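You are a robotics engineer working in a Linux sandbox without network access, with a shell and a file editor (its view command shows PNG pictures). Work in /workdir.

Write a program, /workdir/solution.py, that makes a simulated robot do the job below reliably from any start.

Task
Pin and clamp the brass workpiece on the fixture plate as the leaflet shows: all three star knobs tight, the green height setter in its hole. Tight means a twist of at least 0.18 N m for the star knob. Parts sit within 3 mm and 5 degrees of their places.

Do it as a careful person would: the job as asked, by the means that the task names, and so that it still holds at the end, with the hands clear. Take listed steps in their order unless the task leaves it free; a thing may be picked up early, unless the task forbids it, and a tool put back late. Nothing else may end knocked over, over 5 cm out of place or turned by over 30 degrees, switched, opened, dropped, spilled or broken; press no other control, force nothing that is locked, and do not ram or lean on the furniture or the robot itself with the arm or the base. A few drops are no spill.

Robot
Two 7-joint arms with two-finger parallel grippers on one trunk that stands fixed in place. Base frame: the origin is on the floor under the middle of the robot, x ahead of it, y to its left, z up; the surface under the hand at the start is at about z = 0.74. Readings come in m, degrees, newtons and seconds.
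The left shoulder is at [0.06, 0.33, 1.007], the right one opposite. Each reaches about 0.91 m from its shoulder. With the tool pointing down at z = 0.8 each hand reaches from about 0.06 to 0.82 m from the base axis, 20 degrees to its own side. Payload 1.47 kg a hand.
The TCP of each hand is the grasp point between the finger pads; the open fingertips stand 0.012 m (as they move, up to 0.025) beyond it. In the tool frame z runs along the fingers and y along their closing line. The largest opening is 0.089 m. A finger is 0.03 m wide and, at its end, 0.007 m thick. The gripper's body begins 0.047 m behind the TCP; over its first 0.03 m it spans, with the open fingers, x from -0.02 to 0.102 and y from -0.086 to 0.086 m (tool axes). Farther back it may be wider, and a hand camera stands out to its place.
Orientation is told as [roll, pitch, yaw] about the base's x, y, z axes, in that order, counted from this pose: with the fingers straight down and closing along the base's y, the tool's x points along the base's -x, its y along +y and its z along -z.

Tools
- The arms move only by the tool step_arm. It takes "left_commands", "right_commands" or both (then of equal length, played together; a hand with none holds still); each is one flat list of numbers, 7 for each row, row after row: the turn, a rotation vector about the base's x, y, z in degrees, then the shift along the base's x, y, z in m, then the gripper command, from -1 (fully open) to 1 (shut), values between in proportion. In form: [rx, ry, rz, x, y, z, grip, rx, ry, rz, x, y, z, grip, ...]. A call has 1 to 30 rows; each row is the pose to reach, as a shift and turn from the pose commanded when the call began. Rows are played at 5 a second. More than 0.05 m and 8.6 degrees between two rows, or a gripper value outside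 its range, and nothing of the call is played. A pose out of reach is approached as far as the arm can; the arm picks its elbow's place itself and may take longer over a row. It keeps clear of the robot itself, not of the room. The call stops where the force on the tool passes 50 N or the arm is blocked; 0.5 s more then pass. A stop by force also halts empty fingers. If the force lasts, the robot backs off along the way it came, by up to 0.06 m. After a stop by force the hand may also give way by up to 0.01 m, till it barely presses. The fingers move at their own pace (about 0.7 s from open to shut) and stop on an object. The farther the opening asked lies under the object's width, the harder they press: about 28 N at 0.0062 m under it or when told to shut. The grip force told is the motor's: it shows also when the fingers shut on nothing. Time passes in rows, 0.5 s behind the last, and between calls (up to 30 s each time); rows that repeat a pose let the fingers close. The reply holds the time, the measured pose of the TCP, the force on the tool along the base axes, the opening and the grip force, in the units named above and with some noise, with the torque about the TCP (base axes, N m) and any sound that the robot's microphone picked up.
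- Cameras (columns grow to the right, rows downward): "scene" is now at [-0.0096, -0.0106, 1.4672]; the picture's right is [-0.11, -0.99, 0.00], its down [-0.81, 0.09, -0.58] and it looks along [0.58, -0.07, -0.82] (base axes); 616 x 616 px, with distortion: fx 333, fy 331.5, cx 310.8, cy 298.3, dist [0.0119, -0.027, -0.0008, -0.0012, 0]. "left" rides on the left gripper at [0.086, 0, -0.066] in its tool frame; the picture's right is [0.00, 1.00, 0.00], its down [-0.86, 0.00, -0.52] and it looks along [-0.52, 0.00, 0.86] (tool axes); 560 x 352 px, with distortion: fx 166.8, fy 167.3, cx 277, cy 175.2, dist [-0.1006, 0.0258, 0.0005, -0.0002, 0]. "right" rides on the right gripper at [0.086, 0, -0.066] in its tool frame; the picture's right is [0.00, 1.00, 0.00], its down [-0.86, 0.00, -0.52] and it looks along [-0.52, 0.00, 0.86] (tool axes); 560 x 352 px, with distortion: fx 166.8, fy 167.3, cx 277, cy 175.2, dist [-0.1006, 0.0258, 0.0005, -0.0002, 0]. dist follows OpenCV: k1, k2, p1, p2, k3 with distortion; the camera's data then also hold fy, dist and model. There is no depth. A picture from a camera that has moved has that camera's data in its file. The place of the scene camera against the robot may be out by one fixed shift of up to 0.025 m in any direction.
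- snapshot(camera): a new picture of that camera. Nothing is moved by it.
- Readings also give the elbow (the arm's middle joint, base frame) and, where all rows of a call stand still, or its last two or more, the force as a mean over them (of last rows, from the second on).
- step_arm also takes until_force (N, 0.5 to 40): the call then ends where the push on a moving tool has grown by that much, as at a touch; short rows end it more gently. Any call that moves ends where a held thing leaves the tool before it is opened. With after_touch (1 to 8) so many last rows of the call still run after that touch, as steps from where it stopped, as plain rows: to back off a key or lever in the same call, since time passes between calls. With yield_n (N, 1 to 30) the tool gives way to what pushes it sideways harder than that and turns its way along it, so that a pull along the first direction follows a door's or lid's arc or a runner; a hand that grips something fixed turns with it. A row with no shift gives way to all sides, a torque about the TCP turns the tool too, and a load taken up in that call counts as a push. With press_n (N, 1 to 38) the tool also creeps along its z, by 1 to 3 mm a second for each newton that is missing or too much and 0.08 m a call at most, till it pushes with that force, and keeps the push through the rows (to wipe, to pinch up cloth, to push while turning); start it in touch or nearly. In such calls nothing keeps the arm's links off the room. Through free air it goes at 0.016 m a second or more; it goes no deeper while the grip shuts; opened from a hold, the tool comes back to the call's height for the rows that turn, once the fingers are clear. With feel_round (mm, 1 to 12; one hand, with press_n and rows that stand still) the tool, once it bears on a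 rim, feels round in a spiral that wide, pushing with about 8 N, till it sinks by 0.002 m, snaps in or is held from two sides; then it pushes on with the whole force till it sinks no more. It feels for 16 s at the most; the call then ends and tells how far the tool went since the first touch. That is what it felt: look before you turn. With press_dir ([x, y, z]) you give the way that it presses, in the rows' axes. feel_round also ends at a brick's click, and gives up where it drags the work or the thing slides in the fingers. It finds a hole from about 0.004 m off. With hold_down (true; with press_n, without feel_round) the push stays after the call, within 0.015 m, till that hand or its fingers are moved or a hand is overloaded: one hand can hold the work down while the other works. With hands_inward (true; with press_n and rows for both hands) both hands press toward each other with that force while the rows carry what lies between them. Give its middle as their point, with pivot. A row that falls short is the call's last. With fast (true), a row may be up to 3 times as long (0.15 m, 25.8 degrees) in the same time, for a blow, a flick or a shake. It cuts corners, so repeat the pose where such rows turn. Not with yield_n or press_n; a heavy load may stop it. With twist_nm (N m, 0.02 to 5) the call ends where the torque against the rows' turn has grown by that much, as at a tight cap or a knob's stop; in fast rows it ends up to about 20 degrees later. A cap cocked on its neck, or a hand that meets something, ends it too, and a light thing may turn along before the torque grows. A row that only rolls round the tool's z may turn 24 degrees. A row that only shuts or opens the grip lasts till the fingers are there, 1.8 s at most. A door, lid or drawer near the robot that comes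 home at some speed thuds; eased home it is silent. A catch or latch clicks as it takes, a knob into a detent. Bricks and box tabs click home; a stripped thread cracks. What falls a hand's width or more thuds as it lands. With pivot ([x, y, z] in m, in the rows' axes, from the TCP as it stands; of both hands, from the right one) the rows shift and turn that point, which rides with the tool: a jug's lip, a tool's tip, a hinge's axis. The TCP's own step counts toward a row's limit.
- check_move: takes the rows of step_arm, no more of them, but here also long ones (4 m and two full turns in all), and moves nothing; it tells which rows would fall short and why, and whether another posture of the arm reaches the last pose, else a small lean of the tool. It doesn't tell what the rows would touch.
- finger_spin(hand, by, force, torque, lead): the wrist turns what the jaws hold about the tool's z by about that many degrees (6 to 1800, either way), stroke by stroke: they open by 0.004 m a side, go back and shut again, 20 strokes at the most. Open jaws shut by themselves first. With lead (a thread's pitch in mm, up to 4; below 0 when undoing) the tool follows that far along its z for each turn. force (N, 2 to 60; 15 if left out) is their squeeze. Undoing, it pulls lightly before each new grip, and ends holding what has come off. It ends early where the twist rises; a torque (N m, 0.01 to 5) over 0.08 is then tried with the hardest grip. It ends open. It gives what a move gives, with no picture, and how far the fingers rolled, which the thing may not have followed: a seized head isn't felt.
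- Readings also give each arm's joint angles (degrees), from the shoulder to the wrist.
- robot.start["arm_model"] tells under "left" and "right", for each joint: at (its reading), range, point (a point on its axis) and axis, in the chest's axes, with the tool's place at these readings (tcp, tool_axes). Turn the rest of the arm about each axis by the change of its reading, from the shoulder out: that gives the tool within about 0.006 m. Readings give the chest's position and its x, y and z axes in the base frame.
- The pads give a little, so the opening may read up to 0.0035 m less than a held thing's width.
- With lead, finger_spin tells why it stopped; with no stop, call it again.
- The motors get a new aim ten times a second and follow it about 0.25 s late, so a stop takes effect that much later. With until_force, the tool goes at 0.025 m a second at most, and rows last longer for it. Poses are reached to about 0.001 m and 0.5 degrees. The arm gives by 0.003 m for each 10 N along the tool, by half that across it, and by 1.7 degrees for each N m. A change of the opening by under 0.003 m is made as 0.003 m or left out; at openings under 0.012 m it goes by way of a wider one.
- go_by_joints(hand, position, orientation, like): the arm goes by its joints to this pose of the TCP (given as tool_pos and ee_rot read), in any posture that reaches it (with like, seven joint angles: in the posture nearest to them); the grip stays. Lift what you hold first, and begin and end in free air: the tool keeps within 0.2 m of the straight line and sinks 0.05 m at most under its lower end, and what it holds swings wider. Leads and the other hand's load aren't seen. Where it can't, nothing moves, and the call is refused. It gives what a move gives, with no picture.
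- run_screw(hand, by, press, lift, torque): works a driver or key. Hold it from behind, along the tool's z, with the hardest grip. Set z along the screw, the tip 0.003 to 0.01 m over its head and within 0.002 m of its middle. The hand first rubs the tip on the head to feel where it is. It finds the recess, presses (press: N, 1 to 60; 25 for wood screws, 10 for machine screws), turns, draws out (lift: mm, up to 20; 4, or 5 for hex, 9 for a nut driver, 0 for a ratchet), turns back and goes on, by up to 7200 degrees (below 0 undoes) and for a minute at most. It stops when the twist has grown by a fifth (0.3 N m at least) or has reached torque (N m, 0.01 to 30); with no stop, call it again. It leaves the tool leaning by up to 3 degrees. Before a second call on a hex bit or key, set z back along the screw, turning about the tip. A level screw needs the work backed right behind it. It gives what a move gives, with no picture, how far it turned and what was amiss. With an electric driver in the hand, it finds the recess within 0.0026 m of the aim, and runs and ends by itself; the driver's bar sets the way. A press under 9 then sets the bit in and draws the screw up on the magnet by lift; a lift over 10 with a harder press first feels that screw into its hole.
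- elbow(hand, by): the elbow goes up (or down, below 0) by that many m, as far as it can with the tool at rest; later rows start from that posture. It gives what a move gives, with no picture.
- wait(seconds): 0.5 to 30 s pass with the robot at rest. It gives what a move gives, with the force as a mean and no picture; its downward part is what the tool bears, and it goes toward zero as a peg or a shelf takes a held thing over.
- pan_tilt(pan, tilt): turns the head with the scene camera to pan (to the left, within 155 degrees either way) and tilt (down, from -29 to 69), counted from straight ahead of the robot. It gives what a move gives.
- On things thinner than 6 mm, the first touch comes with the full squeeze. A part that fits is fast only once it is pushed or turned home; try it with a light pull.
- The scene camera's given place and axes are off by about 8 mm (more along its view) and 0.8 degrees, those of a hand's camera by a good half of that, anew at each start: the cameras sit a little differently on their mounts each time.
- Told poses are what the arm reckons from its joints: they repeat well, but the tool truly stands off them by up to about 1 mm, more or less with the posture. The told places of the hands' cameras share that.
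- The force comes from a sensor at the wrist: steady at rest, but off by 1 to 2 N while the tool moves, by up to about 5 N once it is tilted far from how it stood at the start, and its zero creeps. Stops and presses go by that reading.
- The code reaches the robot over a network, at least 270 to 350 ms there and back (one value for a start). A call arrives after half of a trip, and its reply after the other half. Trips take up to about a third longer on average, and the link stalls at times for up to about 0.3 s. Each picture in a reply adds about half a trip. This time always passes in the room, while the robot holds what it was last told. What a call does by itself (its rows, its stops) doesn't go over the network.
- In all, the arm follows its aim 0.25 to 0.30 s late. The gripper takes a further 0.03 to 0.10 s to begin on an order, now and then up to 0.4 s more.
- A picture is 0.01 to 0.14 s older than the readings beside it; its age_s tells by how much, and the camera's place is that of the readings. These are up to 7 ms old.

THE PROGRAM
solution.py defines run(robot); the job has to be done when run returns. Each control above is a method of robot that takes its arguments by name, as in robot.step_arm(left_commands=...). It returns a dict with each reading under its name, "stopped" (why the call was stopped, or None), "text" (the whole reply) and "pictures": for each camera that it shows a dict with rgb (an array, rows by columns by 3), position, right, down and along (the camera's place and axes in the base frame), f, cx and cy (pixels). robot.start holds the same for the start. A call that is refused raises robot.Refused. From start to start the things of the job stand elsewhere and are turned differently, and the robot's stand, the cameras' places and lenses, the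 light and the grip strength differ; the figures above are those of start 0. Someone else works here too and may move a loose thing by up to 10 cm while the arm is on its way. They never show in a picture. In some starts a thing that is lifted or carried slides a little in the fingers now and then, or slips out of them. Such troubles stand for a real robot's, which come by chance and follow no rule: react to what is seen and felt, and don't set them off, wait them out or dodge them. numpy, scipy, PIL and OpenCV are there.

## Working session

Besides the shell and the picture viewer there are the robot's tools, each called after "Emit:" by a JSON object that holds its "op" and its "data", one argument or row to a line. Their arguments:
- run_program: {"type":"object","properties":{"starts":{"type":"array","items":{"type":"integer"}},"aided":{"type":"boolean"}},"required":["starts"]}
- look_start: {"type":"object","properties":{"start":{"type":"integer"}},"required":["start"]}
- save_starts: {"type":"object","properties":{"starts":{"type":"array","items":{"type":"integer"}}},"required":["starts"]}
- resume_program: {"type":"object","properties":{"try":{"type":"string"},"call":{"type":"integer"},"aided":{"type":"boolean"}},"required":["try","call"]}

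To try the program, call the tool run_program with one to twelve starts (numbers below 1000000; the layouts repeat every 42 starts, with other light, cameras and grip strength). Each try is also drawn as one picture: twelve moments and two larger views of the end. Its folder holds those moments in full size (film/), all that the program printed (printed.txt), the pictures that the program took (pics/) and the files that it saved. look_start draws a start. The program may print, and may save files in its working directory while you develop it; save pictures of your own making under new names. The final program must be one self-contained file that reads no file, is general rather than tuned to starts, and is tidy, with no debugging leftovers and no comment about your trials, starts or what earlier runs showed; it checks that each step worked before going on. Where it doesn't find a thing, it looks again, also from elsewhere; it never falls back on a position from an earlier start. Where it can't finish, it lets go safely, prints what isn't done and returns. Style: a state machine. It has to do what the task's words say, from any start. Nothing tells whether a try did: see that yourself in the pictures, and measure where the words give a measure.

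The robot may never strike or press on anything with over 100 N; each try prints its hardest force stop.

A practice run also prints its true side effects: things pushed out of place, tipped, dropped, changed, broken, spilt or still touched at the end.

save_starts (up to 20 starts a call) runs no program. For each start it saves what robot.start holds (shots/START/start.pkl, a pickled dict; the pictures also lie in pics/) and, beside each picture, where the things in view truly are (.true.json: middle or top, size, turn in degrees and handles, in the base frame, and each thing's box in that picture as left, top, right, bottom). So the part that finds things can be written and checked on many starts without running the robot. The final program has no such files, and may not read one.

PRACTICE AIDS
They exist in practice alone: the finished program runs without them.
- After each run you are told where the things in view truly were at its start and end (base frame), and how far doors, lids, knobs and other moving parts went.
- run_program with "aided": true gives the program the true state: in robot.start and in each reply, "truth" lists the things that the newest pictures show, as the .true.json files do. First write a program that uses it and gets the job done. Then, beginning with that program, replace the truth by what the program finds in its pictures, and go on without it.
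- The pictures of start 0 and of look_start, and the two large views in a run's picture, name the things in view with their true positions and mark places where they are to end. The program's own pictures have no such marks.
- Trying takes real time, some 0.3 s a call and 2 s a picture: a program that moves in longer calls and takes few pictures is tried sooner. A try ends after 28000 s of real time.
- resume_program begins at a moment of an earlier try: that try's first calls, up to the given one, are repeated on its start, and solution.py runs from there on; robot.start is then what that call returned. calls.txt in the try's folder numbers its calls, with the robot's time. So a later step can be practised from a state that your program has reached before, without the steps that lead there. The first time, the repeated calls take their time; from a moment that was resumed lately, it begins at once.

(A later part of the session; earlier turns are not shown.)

```bash
cd /workdir; cat src/c_vision.py | sed -n '1,215p'; sed -n '1,22p' src/c_work_finder.py
```

```text
# ---------------------------------------------------------------- pictures

# Each material's looks, facing up and facing sideways, as (share, mean, spread) of
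# log(red / green), log(blue / green) and log brightness, all relative to the bench mat.
LOOKS = {
    MAT: [[(0.85, (0, 0, 0), (0.03, 0.02, 0.06)), (0.1, (0.07, 0.04, 0.05), (0.04, 0.025, 0.08)),
           (0.05, (0, 0, -0.2), (0.04, 0.03, 0.15))]] * 2,
    BEIGE: [[(1, (0.25, 0.04, 0.58), (0.025, 0.02, 0.14))]] * 2,
    BLACK: [[(0.55, (0.18, 0.19, -0.45), (0.03, 0.03, 0.25)), (0.25, (0.08, 0.09, -0.4), (0.04, 0.035, 0.2)),
             (0.2, (0.2, 0.185, 0.05), (0.02, 0.02, 0.3))],
            [(0.5, (0, 0.08, -1.1), (0.05, 0.045, 0.22)), (0.25, (0.15, 0.18, -0.9), (0.045, 0.035, 0.22)),
             (0.25, (0.2, 0.17, -0.72), (0.022, 0.028, 0.2))]],
    PLASTIC: [[(0.7, (0.22, 0.14, -0.4), (0.025, 0.025, 0.25)), (0.3, (0.14, 0.08, -0.45), (0.04, 0.03, 0.25))],
              [(0.5, (0.2, 0.13, -0.75), (0.035, 0.03, 0.3)), (0.5, (0.06, 0.04, -1.1), (0.06, 0.04, 0.3))]],
    STEEL: [[(0.7, (0.22, 0.08, 0.45), (0.035, 0.025, 0.22)), (0.3, (0.21, 0.04, -0.1), (0.06, 0.03, 0.3))],
            [(0.55, (0.01, -0.03, -0.3), (0.035, 0.022, 0.12)), (0.25, (0.16, 0.03, -0.05), (0.06, 0.035, 0.3)),
             (0.2, (0.25, 0.07, -0.3), (0.03, 0.025, 0.22))]],
    THREAD: [[(1, (0.21, 0.06, 0), (0.035, 0.025, 0.22))],
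             [(0.4, (0.23, 0.08, 0), (0.03, 0.025, 0.3)), (0.6, (0.12, 0.03, -0.3), (0.05, 0.03, 0.16))]],
    RED: [[(1, (1.25, 0.02, -0.1), (0.17, 0.035, 0.16))], [(1, (1.1, -0.04, -0.9), (0.35, 0.05, 0.3))]],
    BRASS: [[(0.75, (0.41, -0.5, 0.35), (0.04, 0.08, 0.2)), (0.25, (0.31, -0.2, 0.9), (0.05, 0.17, 0.15))],
            [(1, (0.22, -0.55, -0.5), (0.11, 0.17, 0.25))]],
    BROWN: [[(1, (0.51, -0.14, 0.13), (0.03, 0.022, 0.12))], [(1, (0.45, -0.18, -0.8), (0.08, 0.05, 0.25))]],
    WOOD: [[(1, (0.49, -0.25, 0.4), (0.035, 0.04, 0.13))], [(1, (0.47, -0.33, -0.48), (0.05, 0.05, 0.2))]],
    GREEN: [[(1, (-0.37, -0.39, -0.1), (0.17, 0.08, 0.2))], [(1, (-0.6, -0.43, -0.63), (0.12, 0.07, 0.21))]],
    WHITE: [[(0.9, (0.22, 0.13, 0.8), (0.022, 0.022, 0.18)), (0.1, (0.22, 0.12, 0.3), (0.025, 0.025, 0.2))],
            [(0.4, (0.15, 0.09, 0), (0.035, 0.025, 0.3)), (0.6, (0.03, 0.02, -0.4), (0.04, 0.025, 0.17))]],
    PAPER: [[(1, (0.24, 0.09, 0.7), (0.025, 0.022, 0.25))]] * 2,
}
TONE_LOW, TONE_STEP, TONE_COUNT = np.array([-0.9, -0.8, -1.7]), np.array([0.025, 0.025, 0.07]), (100, 46, 42)


def likelihood_tables():
    """Log likelihoods of every tone: per material and facing, and per material as a backdrop."""
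    tones = (lattice(*map(np.arange, TONE_COUNT)) + 0.5) * TONE_STEP + TONE_LOW
    faces = np.array([[np.log(sum(share / np.prod(spread) / (1 + (((tones - mean) / spread) ** 2).sum(1) / 5) ** 4
                                  for share, mean, spread in look) + 0.05) for look in LOOKS[material]]
                      for material in range(ANY)], np.float32)
    backdrops = np.r_[faces.max(1), [faces.max((0, 1)) - 1.2]]
    backdrops[PAPER] = np.maximum(backdrops[PAPER], backdrops[ANY])
    return faces, backdrops


FACE_TABLE, BACKDROP_TABLE = likelihood_tables()


class View:
    """A picture with its camera, and maps of the depth and material of what is known to be in it."""

    def __init__(self, picture, mount=Pose()):
        self.told = Pose(picture["position"], np.transpose([picture[k] for k in ("right", "down", "along")]))
        self.camera = self.told @ mount
        self.focal = np.array([picture["f"], picture.get("fy", picture["f"])])
        self.middle = np.array([picture["cx"], picture["cy"]])
        self.lens = np.array(picture.get("dist", np.zeros(5)), float)
        self.rgb = np.asarray(picture["rgb"], np.uint8)
        self.size = np.array(self.rgb.shape[1::-1])
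        self.depth = np.full(self.size[::-1] // 2, np.inf, np.float32)
        self.material = np.full(self.depth.shape, ANY, np.uint8)
        self.in_hole = np.zeros(self.depth.shape, bool)
        self.backdrop = None
        self.arms = []

    def smooth(self):
        return cv2.GaussianBlur(self.rgb, (0, 0), 0.6)

    def tones(self):
        """Each pixel's place in the likelihood tables."""
        logs = np.log(cv2.GaussianBlur(self.rgb.astype(np.float32), (0, 0), 0.8) + 8)
        red, green, blue = np.moveaxis(logs, 2, 0)
        tones = np.dstack([red - green, blue - green, logs.mean(2)])
        mat = (tones[..., 0] < -0.11) & (tones[..., 0] > -0.45) & (tones[..., 1] < 0) & (green > np.log(40))
        if mat.sum() > 500:
            tones -= np.median(tones[mat], 0)
        mat = (np.abs(tones) < [0.1, 0.07, 0.6]).all(2).astype(np.float32)
        local = cv2.GaussianBlur(cv2.resize(np.dstack([mat * tones[..., 2], mat]), None, fx=0.25, fy=0.25,
                                            interpolation=cv2.INTER_AREA), (0, 0), 3)
        tones[..., 2] -= cv2.resize(local[..., 0] / (local[..., 1] + 0.05), tuple(self.size))
        index = np.clip((tones - TONE_LOW) / TONE_STEP, 0, np.subtract(TONE_COUNT, 1)).astype(int)
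        return np.ravel_multi_index(np.moveaxis(index, 2, 0), TONE_COUNT).astype(np.int32)

    def evidence(self, points, material, sideways, against=None):
        """Per point, from -1 to 1, how far its pixel looks like that material and not like the backdrop; and whether it shows."""
        if self.backdrop is None:
            near = np.ones((3, 3), np.uint8)
            plain = (cv2.dilate(self.material, near) == cv2.erode(self.material, near)) & ~self.in_hole
            self.backdrop = np.where(plain, self.material, ANY)
        pixels = self.project(points)
        u, v = np.moveaxis(np.clip(pixels + 0.5, 0, self.size - 1).astype(int), -1, 0)
        tone = self.tones[v, u]
        behind = self.backdrop[v // 2, u // 2] if against is None else against
        odds = FACE_TABLE[material, sideways, tone] - BACKDROP_TABLE[behind, tone]
        return np.clip(odds / 3, -1, 1), self.shows(points, pixels)

    def project(self, points):
        local = (points - self.camera.p) @ self.camera.R
        xy = local[..., :2] / np.maximum(local[..., 2:], 1e-3)
        k1, k2, p1, p2, k3 = self.lens
        r2 = np.minimum((xy ** 2).sum(-1, keepdims=True), 9)
        bent = xy * (1 + r2 * (k1 + r2 * (k2 + r2 * k3)) + 2 * (xy @ [p2, p1])[..., None]) + r2 * [p2, p1]
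        return np.clip(bent * self.focal + self.middle, -1e4, 1e4)

    def rays(self, pixels):
        matrix = np.array([[self.focal[0], 0, self.middle[0]], [0, self.focal[1], self.middle[1]], [0, 0, 1]])
        xy = cv2.undistortPointsIter(np.asarray(pixels, float).reshape(-1, 1, 2), matrix, self.lens, None, None,
                                     (cv2.TERM_CRITERIA_COUNT, 12, 0))
        return unit(at_height(xy[:, 0], 1)) @ self.camera.R.T

    @staticmethod
    def sample(image, pixels, how=cv2.INTER_LINEAR):
        flat = pixels.reshape(-1, 2).astype(np.float32)
        padded = np.r_[flat, np.zeros((1024 - len(flat) % 1024, 2), np.float32)].reshape(-1, 1024, 2)
        values = cv2.remap(image, padded, None, how, borderMode=cv2.BORDER_REPLICATE)
        return values.reshape(-1, *image.shape[2:])[:len(flat)].reshape(*pixels.shape[:-1], *image.shape[2:])

    def cover(self, shape, pose):
        """Notes that a shape stands here and hides what lies behind it."""
        eye, self.backdrop = pose.inverse(self.camera.p), None
        for solid in shape.solids:
            corners = pose(solid.corners)
            ahead = (corners - self.camera.p) @ self.camera.axis > 5 * MM
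            if not ahead.any() or solid.depth(eye) > 0:
                continue
            low, high = np.zeros(2, int), self.size // 2
            if ahead.all():
                pixels = self.project(corners) / 2
                spare = 2 + 0.1 * np.ptp(pixels, axis=0).max()
                low = np.clip(pixels.min(0) - spare, low, high).astype(int)
                high = np.clip(pixels.max(0) + spare, low, high).astype(int)
            if (high > low).all():
                v, u = lattice(np.arange(low[1], high[1]), np.arange(low[0], high[0])).T
                rays = self.half_rays()[v, u] @ (self.camera.R.T @ pose.R)
                depth = solid.entry(eye, rays)
                nearer = depth < self.depth[v, u]
                v, u, depth, rays = v[nearer], u[nearer], depth[nearer], rays[nearer]
                self.depth[v, u], self.material[v, u] = depth, solid.colour
                hits = eye + rays * depth[:, None]
                self.in_hole[v, u] = False
                for x, y, _ in shape.holes:
                    self.in_hole[v, u] |= np.hypot(hits[:, 0] - x, hits[:, 1] - y) < 7.5 * MM

    def clear(self, ground=None):
        """Forgets all that was covered, but for the robot's own hands."""
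        self.depth[:], self.material[:], self.in_hole[:], self.backdrop = np.inf, ANY, False, None
        if ground:
            rays = self.half_rays() @ self.camera.R.T
            way = (ground.level - self.camera.p[2]) / np.minimum(rays[..., 2:], -1e-3)
            self.material[:] = ground.material_at(self.camera.p + rays * way)
        for shape, pose in self.arms:
            self.cover(shape, pose)
        self.depth = cv2.erode(self.depth, np.ones((3, 3)))

    known_rays = {}

    def half_rays(self):
        key = (*self.focal, *self.middle)
        if key not in self.known_rays:
            pixels = lattice(*(np.arange(n) * 2 + 0.5 for n in self.depth.shape))[:, ::-1]
            self.known_rays[key] = (self.rays(pixels) @ self.camera.R).reshape(*self.depth.shape, 3)
        return self.known_rays[key]

    def shows(self, points, pixels=None):
        pixels = self.project(points) if pixels is None else pixels
        inside = ((pixels > 4) & (pixels < self.size - 5)).all(-1)
        distance = np.linalg.norm(points - self.camera.p, axis=-1)
        return inside & (distance < self.sample(self.depth, (pixels - 0.5) / 2, cv2.INTER_NEAREST) + 3 * MM)

    def weight(self, points):
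        return np.minimum(1, 0.2 ** 2 / ((points - self.camera.p) ** 2).sum(-1))

    def outline(self, shape, pose):
        """The shape's visible edge points, their pixels, and the edges' normals in the picture."""
        points, tangents = shape.edges(pose.inverse(self.camera.p))
        points, tangents = pose(points), tangents @ pose.R.T
        pixels = self.project(points)
        normals = unit(self.project(points + 0.1 * MM * tangents) - pixels)[:, ::-1] * [1, -1]
        return points, pixels, normals

    def find_edges(self, pixels, normals, reach):
        """Per point, the offset along its normal to the likeliest edge, and that edge's weight."""
        steps = np.arange(-reach - 1, reach + 1.01, 0.5)
        profile = self.sample(self.smooth, pixels[:, None] + steps[:, None] * normals[:, None], cv2.INTER_CUBIC)
        profile = profile.astype(np.float32)
        slope = np.linalg.norm(profile[:, 2:] - profile[:, :-2], axis=-1)
        before, here, after = slope[:, :-2], slope[:, 1:-1], slope[:, 2:]
        peaks = np.where((here >= before) & (here > after), here, 0)
        best = (np.sqrt(peaks) * np.exp(-0.5 * (steps[2:-2] / reach * 1.3) ** 2)).argmax(1)
        before, here, after, peak = (a[np.arange(len(best)), best] for a in (before, here, after, peaks))
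        offset = steps[2:-2][best] + 0.25 * (after - before) / np.maximum(2 * here - before - after, 1e-3)
        contrast = peak / (profile.mean((1, 2)) + 25)
        return np.clip(offset, -reach, reach), np.clip((contrast - 0.04) / 0.15, 0, 1)


def refine(shape, pose, views, slack, reaches=(4, 3, 2, 1.5), basis=np.eye(3)):
    """Fits a shape's pose to the edges in the views.

    slack holds the expected errors of the given pose along and about the basis' axes,
    in millimetres and degrees.
    """
    scale = np.r_[np.array(slack[:3]) * MM, np.radians(slack[3:])]
    moved = np.zeros(6)
    for reach in reaches:
        centre, terms = pose(shape.centre), []
        for view in views:
            points, pixels, normals = view.outline(shape, pose)
            seen = view.shows(points, pixels)
            if seen.sum() < 6:
                continue
            points, pixels, normals = points[seen], pixels[seen], normals[seen]
            offset, weight = view.find_edges(pixels, normals, reach)
            pull = np.stack([((view.project(points + 1e-5 * e) - pixels) * normals).sum(1) / 1e-5


# ---------------------------------------------------------------- finding things

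# Per shape: its telltale material, whether that faces sideways, the heights (mm) at which to look
# for it, the size (mm) of its patch, and the point (mm) of the shape that lies under the patch.
SIGNS = {
    PIN_HOLDER: (WOOD, 0, (16,), 25, (0, 0, 8)),
    KNOB_HOLDER: (WOOD, 0, (38,), 20, (0, 0, 19)),
    BOARD: (BROWN, 0, (12, 28), 18, (0, 0, 6)),
    WORKPIECE: (BRASS, 0, (10, 28), 18, (0, 0, 5)),
    CLAMP: (RED, 0, (9, 26), 12, (24, 0, 5)),
    SETTER: (GREEN, 1, (16, 30), 7, (0, 0, 19)),
    KNOB: (PLASTIC, 1, (14, 30), 6, (0, 0, 54)),
    POST: (BLACK, 1, (12, 27), 5, (0, 0, 21)),
    PIN: (STEEL, 0, (11, 27, 36), 3, (0, 0, 18)),
}
EASEL = np.array([X, Z, -Y]).T


def reshaped(mask, how, size):
    return cv2.morphologyEx(mask.astype(np.uint8), how, np.ones((size, size))) > 0
```

```bash
cd /workdir && wc -l src/* && cat build.sh
```

```text
   200 src/a_geometry.py
    85 src/b_shapes.py
   316 src/c_vision.py
   345 src/c_work_finder.py
   232 src/d_motion.py
   379 src/e_planning.py
   533 src/f_job.py
  2090 total
#!/bin/bash
# build.sh            -> final solution.py ; build.sh dev.py -> sources + dev helpers + that file
cd /workdir
cat src/*.py > core.py; echo "log = lambda *a: None" >> core.py
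if [ -z "$1" ]; then cat src/*.py | grep -v '#DEV$' > solution.py; else cat src/*.py dev_head.py "$@" > solution.py; fi
python3 -c "import ast;ast.parse(open('solution.py').read())"
```

```bash
cd /workdir && cat src/f_job.py
```

```text
# ---------------------------------------------------------------- the job

KIT = [[PIN_HOLDER], [KNOB_HOLDER], [BOARD], [WORKPIECE], [CLAMP] * 3, [SETTER], [KNOB] * 3 + [POST] * 3, [PIN] * 2]
HOLDERS = (PIN_HOLDER, KNOB_HOLDER)
THREAD_PITCH, THREAD_TRAVEL = 1.5, 6
KNOB_OPENING = 43 * MM
SNUG_TWIST, TIGHT_TWIST = 0.25, 0.35
MAX_MISHAPS = 30


def backed(tool, distance):
    return tool.shifted(-distance * tool.axis)


def misplacement(shape, pose, goal):
    """How far a pose is from a goal, in metres and degrees; turns that leave the shape alike do not count."""
    if shape.round:
        angle = angle_between(pose.axis, goal.axis)
    else:
        angle = min(np.linalg.norm(turn_vector(pose.R @ (goal @ spin).R.T)) for spin in spins(360 if shape is CLAMP else 180))
    return np.linalg.norm(pose(shape.centre) - goal(shape.centre)), angle


class Job:
    """The state machine: each state does one thing, checks it, and returns the next state."""

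    def __init__(self, robot):
        self.link = Link(robot)
        self.hands = left, right = Hand(self.link, "left"), Hand(self.link, "right")
        left.other, right.other = right, left
        self.planner, self.places, self.plan, self.hand = None, [], None, None
        self.mishaps = self.retries = self.surveys = self.unseen = 0
        self.suspect = None

    def run(self):
        state = self.stand_back
        state = getattr(self, FIRST[0]) #DEV
        while state:
            log('STATE', state.__name__, self.link.reading['clock'], self.link.robot.n, round(time.process_time())) #DEV
            checkpoint(self, state) #DEV
            try:
                state = state()
            except Exception as trouble:
                print(f"{state.__name__}: {trouble}")
                log('TROUBLE', trouble, '' if isinstance(trouble, Trouble) else traceback.format_exc()) #DEV
                self.mishaps += 1
                state = self.recover if self.mishaps < MAX_MISHAPS + 5 else self.finish

    # ---- moving and looking

    def travel(self, hand, goal, opening=None):
        """Takes a hand along a clear way to a pose."""
        if opening is not None:
            hand.set_grip(opening)
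        hand.raise_elbow()
        hand.move(*self.planner.route(hand, goal, max(hand.opening, opening or 0)))

    def send_to_rest(self, *hands):
        for hand in hands:
            if np.linalg.norm(hand.goal.p - hand.rest.p) > 0.01:
                self.travel(hand, hand.rest, None if hand.part else FULL_OPENING)
                hand.untangle()

    def tour(self, hand, stops):
        """Pictures from a hand's camera at those of the stops that it can reach."""
        self.send_to_rest(hand.other)
        views = []
        for stop in stops:
            pose = self.planner.viewpoint(hand, *stop)
            if pose:
                self.travel(hand, pose, FULL_OPENING)
                views.append(hand.view())
        return views

    def finder(self, views, but=()):
        """A finder for new views, which are first lined up on the plate where enough of it shows."""
        plate = self.planner.plate
        finder = Finder(views, self.planner.ground, [t for t in self.planner.things if t not in but])
        for view in views:
            seen = refine(PLATE, plate, [view], [0.7] * 3 + [0.25] * 3, (2.5, 1.5, 1.5))
            count, share = edge_support(PLATE, seen, view)
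            if count > 300 and share > 0.6:
                view.camera = plate @ seen.inverse @ view.camera
        return finder

    def loose_parts(self):
        placed = [place.part for place in self.places]
        return [t for t in self.planner.things if t.shape in SIGNS and t.shape not in HOLDERS and t not in placed]

    def movable_things(self):
        """All but the parts that are screwed down or built upon."""
        placed = [place for place in self.places if place.part]
        fixed = [a.part for a, b in itertools.combinations(placed, 2) if a.shape.gap(a.pose.inverse(b.part.cloud)).min() < 3 * MM]
        fixed += [place.part for place in placed if place.turned]
        return [t for t in self.planner.things if t.shape in SIGNS and t not in fixed]

    def missing(self):
        return sum(map(len, KIT)) - sum(t.shape in SIGNS for t in self.planner.things)

    # ---- getting to know the bench

    def stand_back(self):
        for hand in sorted(self.hands, key=lambda hand: -hand.side * hand.pose.p[1]):
            hand.go_by_joints(hand.rest)
        return self.locate_plate

    def locate_plate(self):
        for pan, tilt in ((0, 52), (12, 46), (-12, 58)):
            self.link.call("pan_tilt", pan=pan, tilt=tilt)
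            score, plate = match_plate(View(self.link.picture("scene")), np.array([0.6, 0, 0.756]),
                                       np.array([0.27, 0.35]), 2 * MM, [0], [-4, 0, 4])
            log('plate', score, plate.p) #DEV
            if score > 0.45:
                self.planner = Planner(self.hands, plate)
                self.planner.things = [Thing(LEAFLET, Pose(plate.p + (0.15, y, 0), EASEL)) for y in (0, 0.42)]
                return self.calibrate
        raise Trouble("the fixture plate is not in sight")

    def survey_stops(self, hand, spots):
        top = self.planner.plate.p + PLATE_HEIGHT * Z
        return [(top + (x, hand.side * y, 0.16), np.zeros(3), -Z, hand.side * yaw) for x, y, yaw in spots]

    def calibrate(self):
        """Measures how each hand's camera sits, and where the plate is, while taking a first look round."""
        guess, tours, plates = self.planner.plate, [], []
        top = guess.p + PLATE_HEIGHT * Z
        for hand in self.hands:
            hand.mount, hand.bias = Pose(), np.zeros(3)
            outward = across(top - hand.shoulder, Z)
            sideways = np.cross(outward, Z)
            slants = [(0, sideways, 0), (45, sideways, 28), (90, outward, 22), (135, outward, -22), (180, sideways, 0)]
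            views = self.tour(hand, self.survey_stops(hand, [(-0.13, 0.33, 20), (0.04, 0.33, 20), (0.04, 0.12, 0), (-0.13, 0.12, 0)]))
            close = self.tour(hand, [(top, np.array([0.035, 0, 0.125]), turn(axis, lean) @ -Z, hand.side * yaw)
                                     for yaw, axis, lean in slants])
            views += close + self.tour(hand, self.survey_stops(hand, [(0, 0.27, 180), (0, 0.25, 90)]))
            seen = [(view, match_plate(view, top, 0.06, 2 * MM, np.arange(-12, 13, 8) * MM, [0])[1]) for view in close]
            for _ in range(2):
                sightings = [(view.told, view.camera.inverse @ pose) for view, start in seen
                             for pose in [sight_plate(view, start)] if pose]
                if len(sightings) < 3:
                    raise Trouble(f"the {hand.name} camera sees too little of the plate")
                hand.mount, plate, misfits = calibrate(sightings)
                for view in views:
                    view.camera = view.told @ hand.mount
                seen = [(view, plate) for view in views]
            log('calibration', hand.mount.p / MM, turn_vector(hand.mount.R), plate.p, turn_vector(plate.R), misfits.round(2)) #DEV
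            if np.sum(misfits < 1) < 4:
                raise Trouble(f"the {hand.name} camera's pictures of the plate disagree")
            tours.append(views)
            plates.append(plate)
        plate = Pose(np.mean([p.p for p in plates], 0), turn(Z, np.mean([turn_vector(p.R)[2] for p in plates])))
        for hand, views, own in zip(self.hands, tours, plates):
            hand.bias = plate.p - own.p
            for view in views:
                view.camera = view.camera.shifted(hand.bias)
        self.planner.plate, self.places = plate, leaflet_places(plate)
        self.map_bench(tours[0] + tours[1])
        return self.survey if self.unseen else self.choose

    def map_bench(self, views):
        """Finds everything afresh in views of the whole bench."""
        planner, plate = self.planner, self.planner.plate
        ground = planner.ground = Ground(views, plate)
        known = [Thing(PLATE, plate)] + [Thing(LUG, plate @ Pose(side * 0.1295 * Y)) for side in (1, -1)]
        finder = Finder(views, ground, known + [place.part for place in self.places if place.part])
        finder.find_leaflet(plate)
        for shapes in KIT:
            if KNOB in shapes:
                ground.rule_out_neighbours(views, finder.known)
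                finder = Finder(views, ground, finder.known)
            finder.find_missing(shapes, plate.p[:2] - (0.22, 0.46), plate.p[:2] + (0.33, 0.43))
        planner.things, planner.clutter = finder.known, ground.clutter(views, finder.known)
        self.unseen = self.missing()
        log_things(self) #DEV

    def survey(self):
        """Looks over the whole bench again, each time from other places."""
        self.surveys += 1
        if self.surveys > 4:
            return self.finish
        shift, views = 0.025 * (-1) ** self.surveys * (1 + self.surveys // 3), []
        for hand in self.hands:
            spots = [(-0.15, 0.36, 20), (-0.17, 0.2, 0), (-0.15, 0.05, 0), (0.02, 0.05, 30), (0.12, 0.16, 20), (0.12, 0.33, 20),
                     (0.1, 0.3, 100), (0.08, 0.25, 180), (-0.08, 0.25, 180), (0, 0.2, 270)]
            views += self.tour(hand, self.survey_stops(hand, [(x + shift, y - shift, yaw) for x, y, yaw in spots]))
        self.map_bench(views)
        return self.choose

    def search(self):
        """Looks round a spot where something was not as expected."""
        planner, spot = self.planner, np.r_[self.suspect[:2], self.planner.plate.p[2] + 0.16]
        hand = min(self.hands, key=lambda hand: np.linalg.norm(spot - hand.shoulder))
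        views = self.tour(hand, [(spot + (x, hand.side * y, 0), np.zeros(3), -Z, hand.side * yaw) for x, y, yaw in
                                 [(-0.04, 0.07, 20), (-0.04, -0.07, 0), (0.07, -0.05, 45), (0.05, 0.03, 110), (0, 0, 190)]])
        finder, gone = self.finder(views), []
        for thing in self.movable_things():
            if np.linalg.norm(thing.centre[:2] - spot[:2]) < 0.16 and nearest_views(views, thing.centre, 1):
                thing.pose = finder.settle(thing.shape, thing.pose)
                if finder.merit(thing.shape, thing.pose)[1] < 0.45:
                    gone.append(thing)
        for place in self.places:
            if place.part in gone or (place.part and not self.is_seated(place, place.part.pose)):
                place.part, place.done = None, False
        finder = Finder(views, planner.ground, [t for t in planner.things if t not in gone])
        for shapes in KIT:
            finder.find_missing(shapes, spot[:2] - 0.17, spot[:2] + 0.17)
        planner.things, self.suspect = finder.known, None
        log_things(self) #DEV
        return self.survey if self.missing() > self.unseen else self.choose

    # ---- bringing one part to its place

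    @staticmethod
    def is_seated(place, pose):
        sunk = np.clip(place.pose.p[2] - pose.p[2], 0, 8 * MM) * (place.shape is KNOB)
        if place.shape is PIN and pose.axis[2] < 0:
            pose = pose @ Pose(PIN.height * Z, turn(X, 180))
        way, angle = misplacement(place.shape, pose.shifted(sunk * Z), place.pose)
        return way < 2.5 * MM and angle < 4.5

    def choose(self):
        """Decides what to do for the leaflet's next step."""
        planner, loose = self.planner, self.loose_parts()
        knobs = [place for place in self.places if place.shape is KNOB]
        to_check = [place for place in knobs if not place.checked] * all(place.done for place in knobs)
        place = next(iter(to_check + [place for place in self.places if not place.done]), None)
        self.retries = 0
        if place is None or self.mishaps >= MAX_MISHAPS:
            return self.finish
        blockers = planner.in_the_way(place, loose)
        for part in blockers:
            if part.shape is place.shape and self.is_seated(place, part.pose):
                place.part, place.done = part, place.shape is not KNOB
                return self.choose
        if place.part:
            self.plan = SimpleNamespace(place=place)
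            return self.tighten
        blockers = blockers or planner.boxed_in(place, loose)
        parts = blockers[:1] or [part for part in loose if part.shape is place.shape]
        if not parts:
            return self.survey
        if len(blockers) > 1 or parts[0].shape is not place.shape:
            self.plan = planner.plan_aside(parts[0])
        else:
            self.plan = planner.plan(parts, place)
            if not self.plan.pick:
                neighbours = sorted(set(loose) - set(parts), key=lambda t: min(np.linalg.norm(t.centre - p.centre) for p in parts))
                asides = itertools.chain((planner.plan_aside(part, place) for part in parts),
                                         (planner.plan_aside(part) for part in neighbours[:2]))
                self.plan = next(filter(None, asides), None)
        if not self.plan:
            self.suspect = parts[0].centre
            raise Trouble(f"no way to grip a {parts[0].shape.name}")
        log('PLAN', place.label, self.plan.place.label, round(self.plan.cost, 1), self.plan.pick.hand.name, self.plan.pick.part.centre, 'handover' * bool(self.plan.handover)) #DEV
        return self.fetch

    def fetch(self):
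        """Takes a last look at the part, grips it and lifts it."""
        pick = self.plan.pick
        hand, part, grasp = pick.hand, pick.part, pick.grasp
        self.hand, self.grasp, self.suspect, part.pose = hand, grasp, part.centre, pick.pose
        self.send_to_rest(hand.other)
        self.travel(hand, hand.eased(backed(part.pose @ pick.held, APPROACH), 0.64), grasp.opening)
        finder = self.finder([hand.view()], (part,))
        pose = refine(part.shape, part.pose, finder.views, [1.5, 1.5, 0.3, 0.7, 0.7, 3])
        log_fit('fetch', finder, part.shape, part.pose, pose) #DEV
        if not finder.bears_out(part.shape, pose):
            self.planner.things.remove(part)
            raise Trouble(f"the {part.shape.name} is not where it was")
        part.pose = pose
        tool = pose @ pick.held
        if hand.feel(backed(tool, 0.7 * APPROACH), tool, force=5):
            if np.linalg.norm(hand.pose.p - tool.p) > 2 * MM:
                raise Trouble(f"the fingers met something on the way to the {part.shape.name}")
            hand.move(backed(hand.goal, 0.5 * MM))
        self.take(hand, part, grasp)
        hand.move(hand.goal.shifted(0.03 * Z), pace=0.012)
        self.check_hold(hand)
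        return self.hand_over if self.plan.handover else self.align if self.plan.place.lead else self.put_down

    def take(self, hand, part, grasp):
        hand.open_to(0)
        if not -4 * MM < hand.opening - grasp.width < (5.5 if grasp.width == 28 * MM else 2) * MM:
            raise Trouble(f"the {part.shape.name} is not between the {hand.name} fingers")
        hand.part, hand.width = part, hand.opening
        hand.in_hand = hand.as_gripped = hand.pose.inverse @ part.pose

    def check_hold(self, hand):
        self.suspect = hand.pose.p
        hand.part.pose = hand.pose @ hand.in_hand
        if not hand.holds:
            raise Trouble(f"the {hand.part.shape.name} has slipped out")

    def measure(self, hand, watchers, expected, earlier=()):
        """Finds how a part sits in the fingers. Returns the new views and their cameras in the tool frame, for the next look."""
        part, tool = hand.part, hand.pose
        self.check_hold(hand)
        finder = self.finder([watcher.view() for watcher in watchers], (part,))
        looks = [(view, tool.inverse @ view.camera) for view in finder.views]
        for view, camera in earlier:
            view.camera = tool @ camera
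            finder.views.append(view)
        part.pose = finder.track(part.shape, tool @ expected, tool)
        log_fit('measure', finder, part.shape, tool @ expected, part.pose, tool) #DEV
        hand.in_hand = tool.inverse @ part.pose
        return looks

    def hand_over(self):
        """Passes a lying part to the other hand, which takes it by its top."""
        giver, taker, meeting = self.hand, self.hand.other, self.plan.handover
        part = giver.part
        self.travel(giver, meeting.pose @ self.plan.pick.held)
        self.check_hold(giver)
        self.travel(taker, backed(meeting.pose @ meeting.held, APPROACH), meeting.grasp.opening)
        self.measure(giver, (giver, taker), giver.in_hand)
        tool = part.pose @ meeting.held
        if taker.feel(backed(tool, 0.7 * APPROACH), tool, force=5):
            raise Trouble("the hands met at the handover")
        self.take(taker, part, meeting.grasp)
        giver.part, self.hand, self.grasp = None, taker, meeting.grasp
        giver.open_to(self.plan.pick.grasp.width + 16 * MM)
        giver.move(backed(giver.goal, 0.06), pace=0.015)
        self.check_hold(taker)
        self.send_to_rest(giver)
        return self.align

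    def align(self):
        """Holds the part just over its place, and corrects it by the pictures of both hands."""
        hand, place, planner = self.hand, self.plan.place, self.planner
        part = hand.part
        self.target = planner.setting(hand, self.grasp, hand.as_gripped.inverse, place, (part,))[1]
        if not self.target:
            raise Trouble(f"the {part.shape.name} cannot be set down as it is held")
        tools = [self.tool_over(place.lead + 0.012), self.tool_over(0)]
        self.travel(hand, tools[0])
        self.check_hold(hand)
        post = planner.watch_pose(hand, tools, self.target.p + (place.lead + 0.012) * Z)
        if post:
            self.travel(hand.other, post, FULL_OPENING)
        self.watchers = [hand] + [hand.other] * bool(post)
        expected, looks = hand.in_hand, ()
        for look in range(4):
            looks = self.measure(hand, self.watchers, expected, looks)
            goal = self.tool_over(place.lead + 0.004)
            log('   off', (part.pose.p - self.target.p) / MM, turn_vector(part.pose.R @ self.target.R.T).round(2)) #DEV
            if look and np.linalg.norm(goal(hand.in_hand.p) - part.pose.p) < 1.5 * MM:
                break
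            if hand.feel(goal, force=5):
                hand.move(hand.goal.shifted(0.006 * Z))
        return self.insert

    def tool_over(self, height):
        """The tool's pose that has the part at a height over its place; it leans a little where the arm is too short."""
        hand, foot = self.hand, self.target.shifted(height * Z)
        tool = foot @ hand.in_hand.inverse
        axis = np.cross(Z, across(hand.shoulder - tool.p, Z))
        leaning = (tool.turned(turn(axis, lean), foot.p) for lean in np.arange(0, 10, 0.25))
        return next((pose for pose in leaning if hand.posture(pose).stretch < MAX_STRETCH - 2 * MM), tool)

    def insert(self):
        """Lowers the part in short, soft steps till it sits; where it rests on a rim, it circles ever wider."""
        hand, place = self.hand, self.plan.place
        line, radius = self.tool_over(0), 0
        hand.move(self.tool_over(place.lead + 0.002))
        while True:
            short = hand.pose.p[2] - line.p[2]
            aim = line.shifted(max(short - 3.5 * MM, -4 * MM) * Z)
            ring = at_height(circle(radius, 8 + round(3 * radius / MM)), 0) if radius else []
            stop = hand.play([aim.shifted(offset) for offset in ring] + [aim])
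            left = hand.pose.p[2] - line.p[2]
            log('   step', round(radius / MM, 1), ((hand.pose.p - line.p) / MM).round(1), hand.read('force')) #DEV
            self.check_hold(hand)
            if short - left > 1.2 * MM and not stop:
                line, radius = line.shifted(bool(radius) * (hand.pose.p - line.p) * (1, 1, 0)), 0
            elif left < 1.5 * MM or (left < 3 * MM and radius):
                hand.play([line.shifted(left * Z)])
                return self.release
            elif radius < 2.5 * MM and not stop:
                radius += 0.7 * MM
            else:
                hand.move(line.shifted((place.lead + 0.006) * Z), pace=0.005)
                raise Trouble(f"the {place.shape.name} sticks {left / MM:.0f} mm short of its seat")

    def release(self):
        """Lets go, draws back, and sees whether the part sits."""
        hand, place = self.hand, self.plan.place
        part, hand.part = hand.part, None
        hand.open_to(self.grasp.opening)
        hand.move(backed(hand.goal, 0.03), pace=0.01)
        finder = self.finder([watcher.view() for watcher in self.watchers], (part,))
        part.pose = fit(part.shape, self.target, finder.views, [1, 1, 1, 2, 2, 2])
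        log_fit('seated', finder, part.shape, self.target, part.pose) #DEV
        self.send_to_rest(hand.other)
        if not place.label:
            return self.search
        if not finder.bears_out(part.shape, part.pose) or not self.is_seated(place, part.pose):
            raise Trouble(f"the {part.shape.name} does not sit as it should")
        place.part, place.done, place.turned, self.suspect = part, place.shape is not KNOB, 0, None
        return self.choose

    def put_down(self):
        """Lays the part on a free spot."""
        hand, self.target = self.hand, self.plan.place.pose
        self.travel(hand, self.tool_over(0.02))
        self.measure(hand, [hand], hand.in_hand)
        hand.move(self.tool_over(0.008))
        hand.feel(self.tool_over(-0.005), force=2, pace=0.002)
        hand.part.pose, hand.part = self.target, None
        hand.open_to(self.grasp.opening + 0.004)
        hand.move(backed(hand.goal, 0.03), pace=0.01)
        return self.search if self.retries else self.choose

    # ---- the knobs

    def tighten(self):
        """Spins a knob down unless it is down already, and twists it tight."""
        place = self.plan.place
        knob, self.suspect = place.part, place.pose.p
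        if not place.done:
            knob.pose = Pose(np.r_[place.pose.p[:2], knob.pose.p[2]], at_rest(KNOB, knob.pose))
        _, pick = next(self.planner.picks([knob], setting_grasps), (0, None))
        if not pick:
            raise Trouble("no way to grip the knob")
        hand, tool = pick.hand, knob.pose @ pick.held
        self.send_to_rest(hand.other)
        self.travel(hand, backed(tool, 0.03), pick.grasp.opening)
        if hand.feel(tool, force=5):
            raise Trouble("the fingers met something on the way to the knob")
        snug = place.done
        for _ in range(6):
            if snug and self.twist(hand):
                break
            snug = self.spin(hand, place, 1080)
            depth = THREAD_TRAVEL * MM if snug else min(THREAD_TRAVEL, THREAD_PITCH * place.turned / 360) * MM
            rolls = [Pose(np.r_[hand.pose.p[:2], place.pose.p[2] + pick.held.p[2] - depth],
                          swing(hand.pose.axis, tool.axis) @ hand.pose.R) @ spin for spin in spins(60)]
            hand.move(min(rolls, key=lambda pose: abs(hand.posture(pose).roll)))
            hand.raise_elbow()
        else:
            raise Trouble("the knob turns without getting tight")
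        if place.turned < 180 * THREAD_TRAVEL / THREAD_PITCH:
            self.spin(hand, place, -place.turned - 120)
            raise Trouble("the knob jams before it is down")
        axes = at_rest(KNOB, hand.pose @ pick.held.inverse)
        knob.pose = Pose(np.r_[(hand.pose.p - axes @ pick.held.p)[:2], place.pose.p[2] - THREAD_TRAVEL * MM], axes)
        hand.move(backed(hand.goal, 0.03), pace=0.01)
        for other in self.places:
            other.checked = other is place or (other.checked and place.done)
        place.done, self.suspect = True, None
        return self.choose

    def spin(self, hand, place, degrees):
        """Turns a knob stroke by stroke; tells whether it has come to bear."""
        reply = self.link.call("finger_spin", hand=hand.name, by=degrees, force=15, lead=THREAD_PITCH * np.sign(degrees),
                               **({"torque": SNUG_TWIST} if degrees > 0 else {}))
        log('   spin', (hand.told.p - hand.aim.p) / MM, hand.read('moment'), hand.opening, hand.read('joint angles')) #DEV
        hand.aim, place.turned = hand.told, max(0, place.turned + np.copysign(reply["fingers rolled"], degrees))
        hand.open_to(KNOB_OPENING)
        return "twist" in reply["text"]

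    def twist(self, hand):
        """Grips a knob and turns it on by small steps; tells whether the wrist, at rest, feels it to be tight."""
        start = hand.goal
        hand.play([start] * 3)
        unloaded = hand.read("moment")
        F0 = hand.read('force') #DEV
        hand.open_to(0)
        for degrees in range(2, 50, 2):
            hand.play([start @ Pose(R=turn(Z, degrees))] * 3)
            tight = (unloaded - hand.read("moment")) @ start.axis >= TIGHT_TWIST
            if tight:
                break
        log('   twist', degrees, hand.read('moment') - unloaded, 'F', hand.read('force') - F0, hand.opening) #DEV
        hand.open_to(KNOB_OPENING)
        return tight

    # ---- mishaps and the end

    def recover(self):
        """Gets the hands free or goes on with what they hold, and has a look at what went wrong."""
        if not self.places:
            return self.stand_back
        self.planner.doubt = 1.5
        for hand in self.hands:
            if hand.part and not hand.holds:
                self.suspect = hand.pose.p
                self.planner.things.remove(hand.part)
                hand.part = None
            if not hand.part and hand.pose.p[2] < hand.rest.p[2] - 0.05:
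                hand.open_to(max(hand.opening, 0.012) + 0.008)
                hand.play(hand.path([backed(hand.goal, 0.04)], 0.01))
        if not any(hand.part for hand in self.hands):
            return self.choose if self.suspect is None else self.search
        self.retries += 1
        self.send_to_rest(self.hand.other)
        if self.retries % 3 == 0 or self.mishaps >= MAX_MISHAPS:
            return self.give_back
        if self.plan.handover and self.hand is self.plan.pick.hand:
            return self.hand_over
        return self.align if self.plan.place.lead else self.put_down

    def give_back(self):
        """Finds a spot for a part that cannot be brought to its place as it is held."""
        hand, pick, planner = self.hand, self.plan.pick, self.planner
        places = planner.spare_places(Thing(hand.part.shape, pick.pose if hand is pick.hand else Pose()))
        _, place = cheapest([(index / 20, place) for index, place in enumerate(places)],
                            lambda place: planner.setting(hand, self.grasp, hand.as_gripped.inverse, place, (hand.part,))[0])
        if not place:
            raise Trouble(f"no spot to put the {hand.part.shape.name} down")
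        self.plan = SimpleNamespace(pick=pick, handover=None, place=place)
        return self.align if place.lead else self.put_down

    def finish(self):
        """Lets go of anything still held, takes the hands away and tells what is left undone."""
        for hand in sorted(self.hands, key=lambda hand: bool(hand.part)):
            try:
                if hand.holds:
                    hand.feel(hand.goal.shifted((self.planner.plate.p[2] - hand.goal.p[2]) * Z), force=3)
                    hand.open_to(hand.opening + 0.012)
                    hand.move(backed(hand.goal, 0.04), pace=0.01)
                hand.part = None
                if self.planner:
                    self.send_to_rest(hand)
            except Trouble as trouble:
                print(trouble)
        undone = [place.label for place in self.places or leaflet_places(Pose()) if not place.done]
        print("Not done: " + ", ".join(undone) if undone else "The set-up is complete.")


def run(robot):
    Job(robot).run()
```

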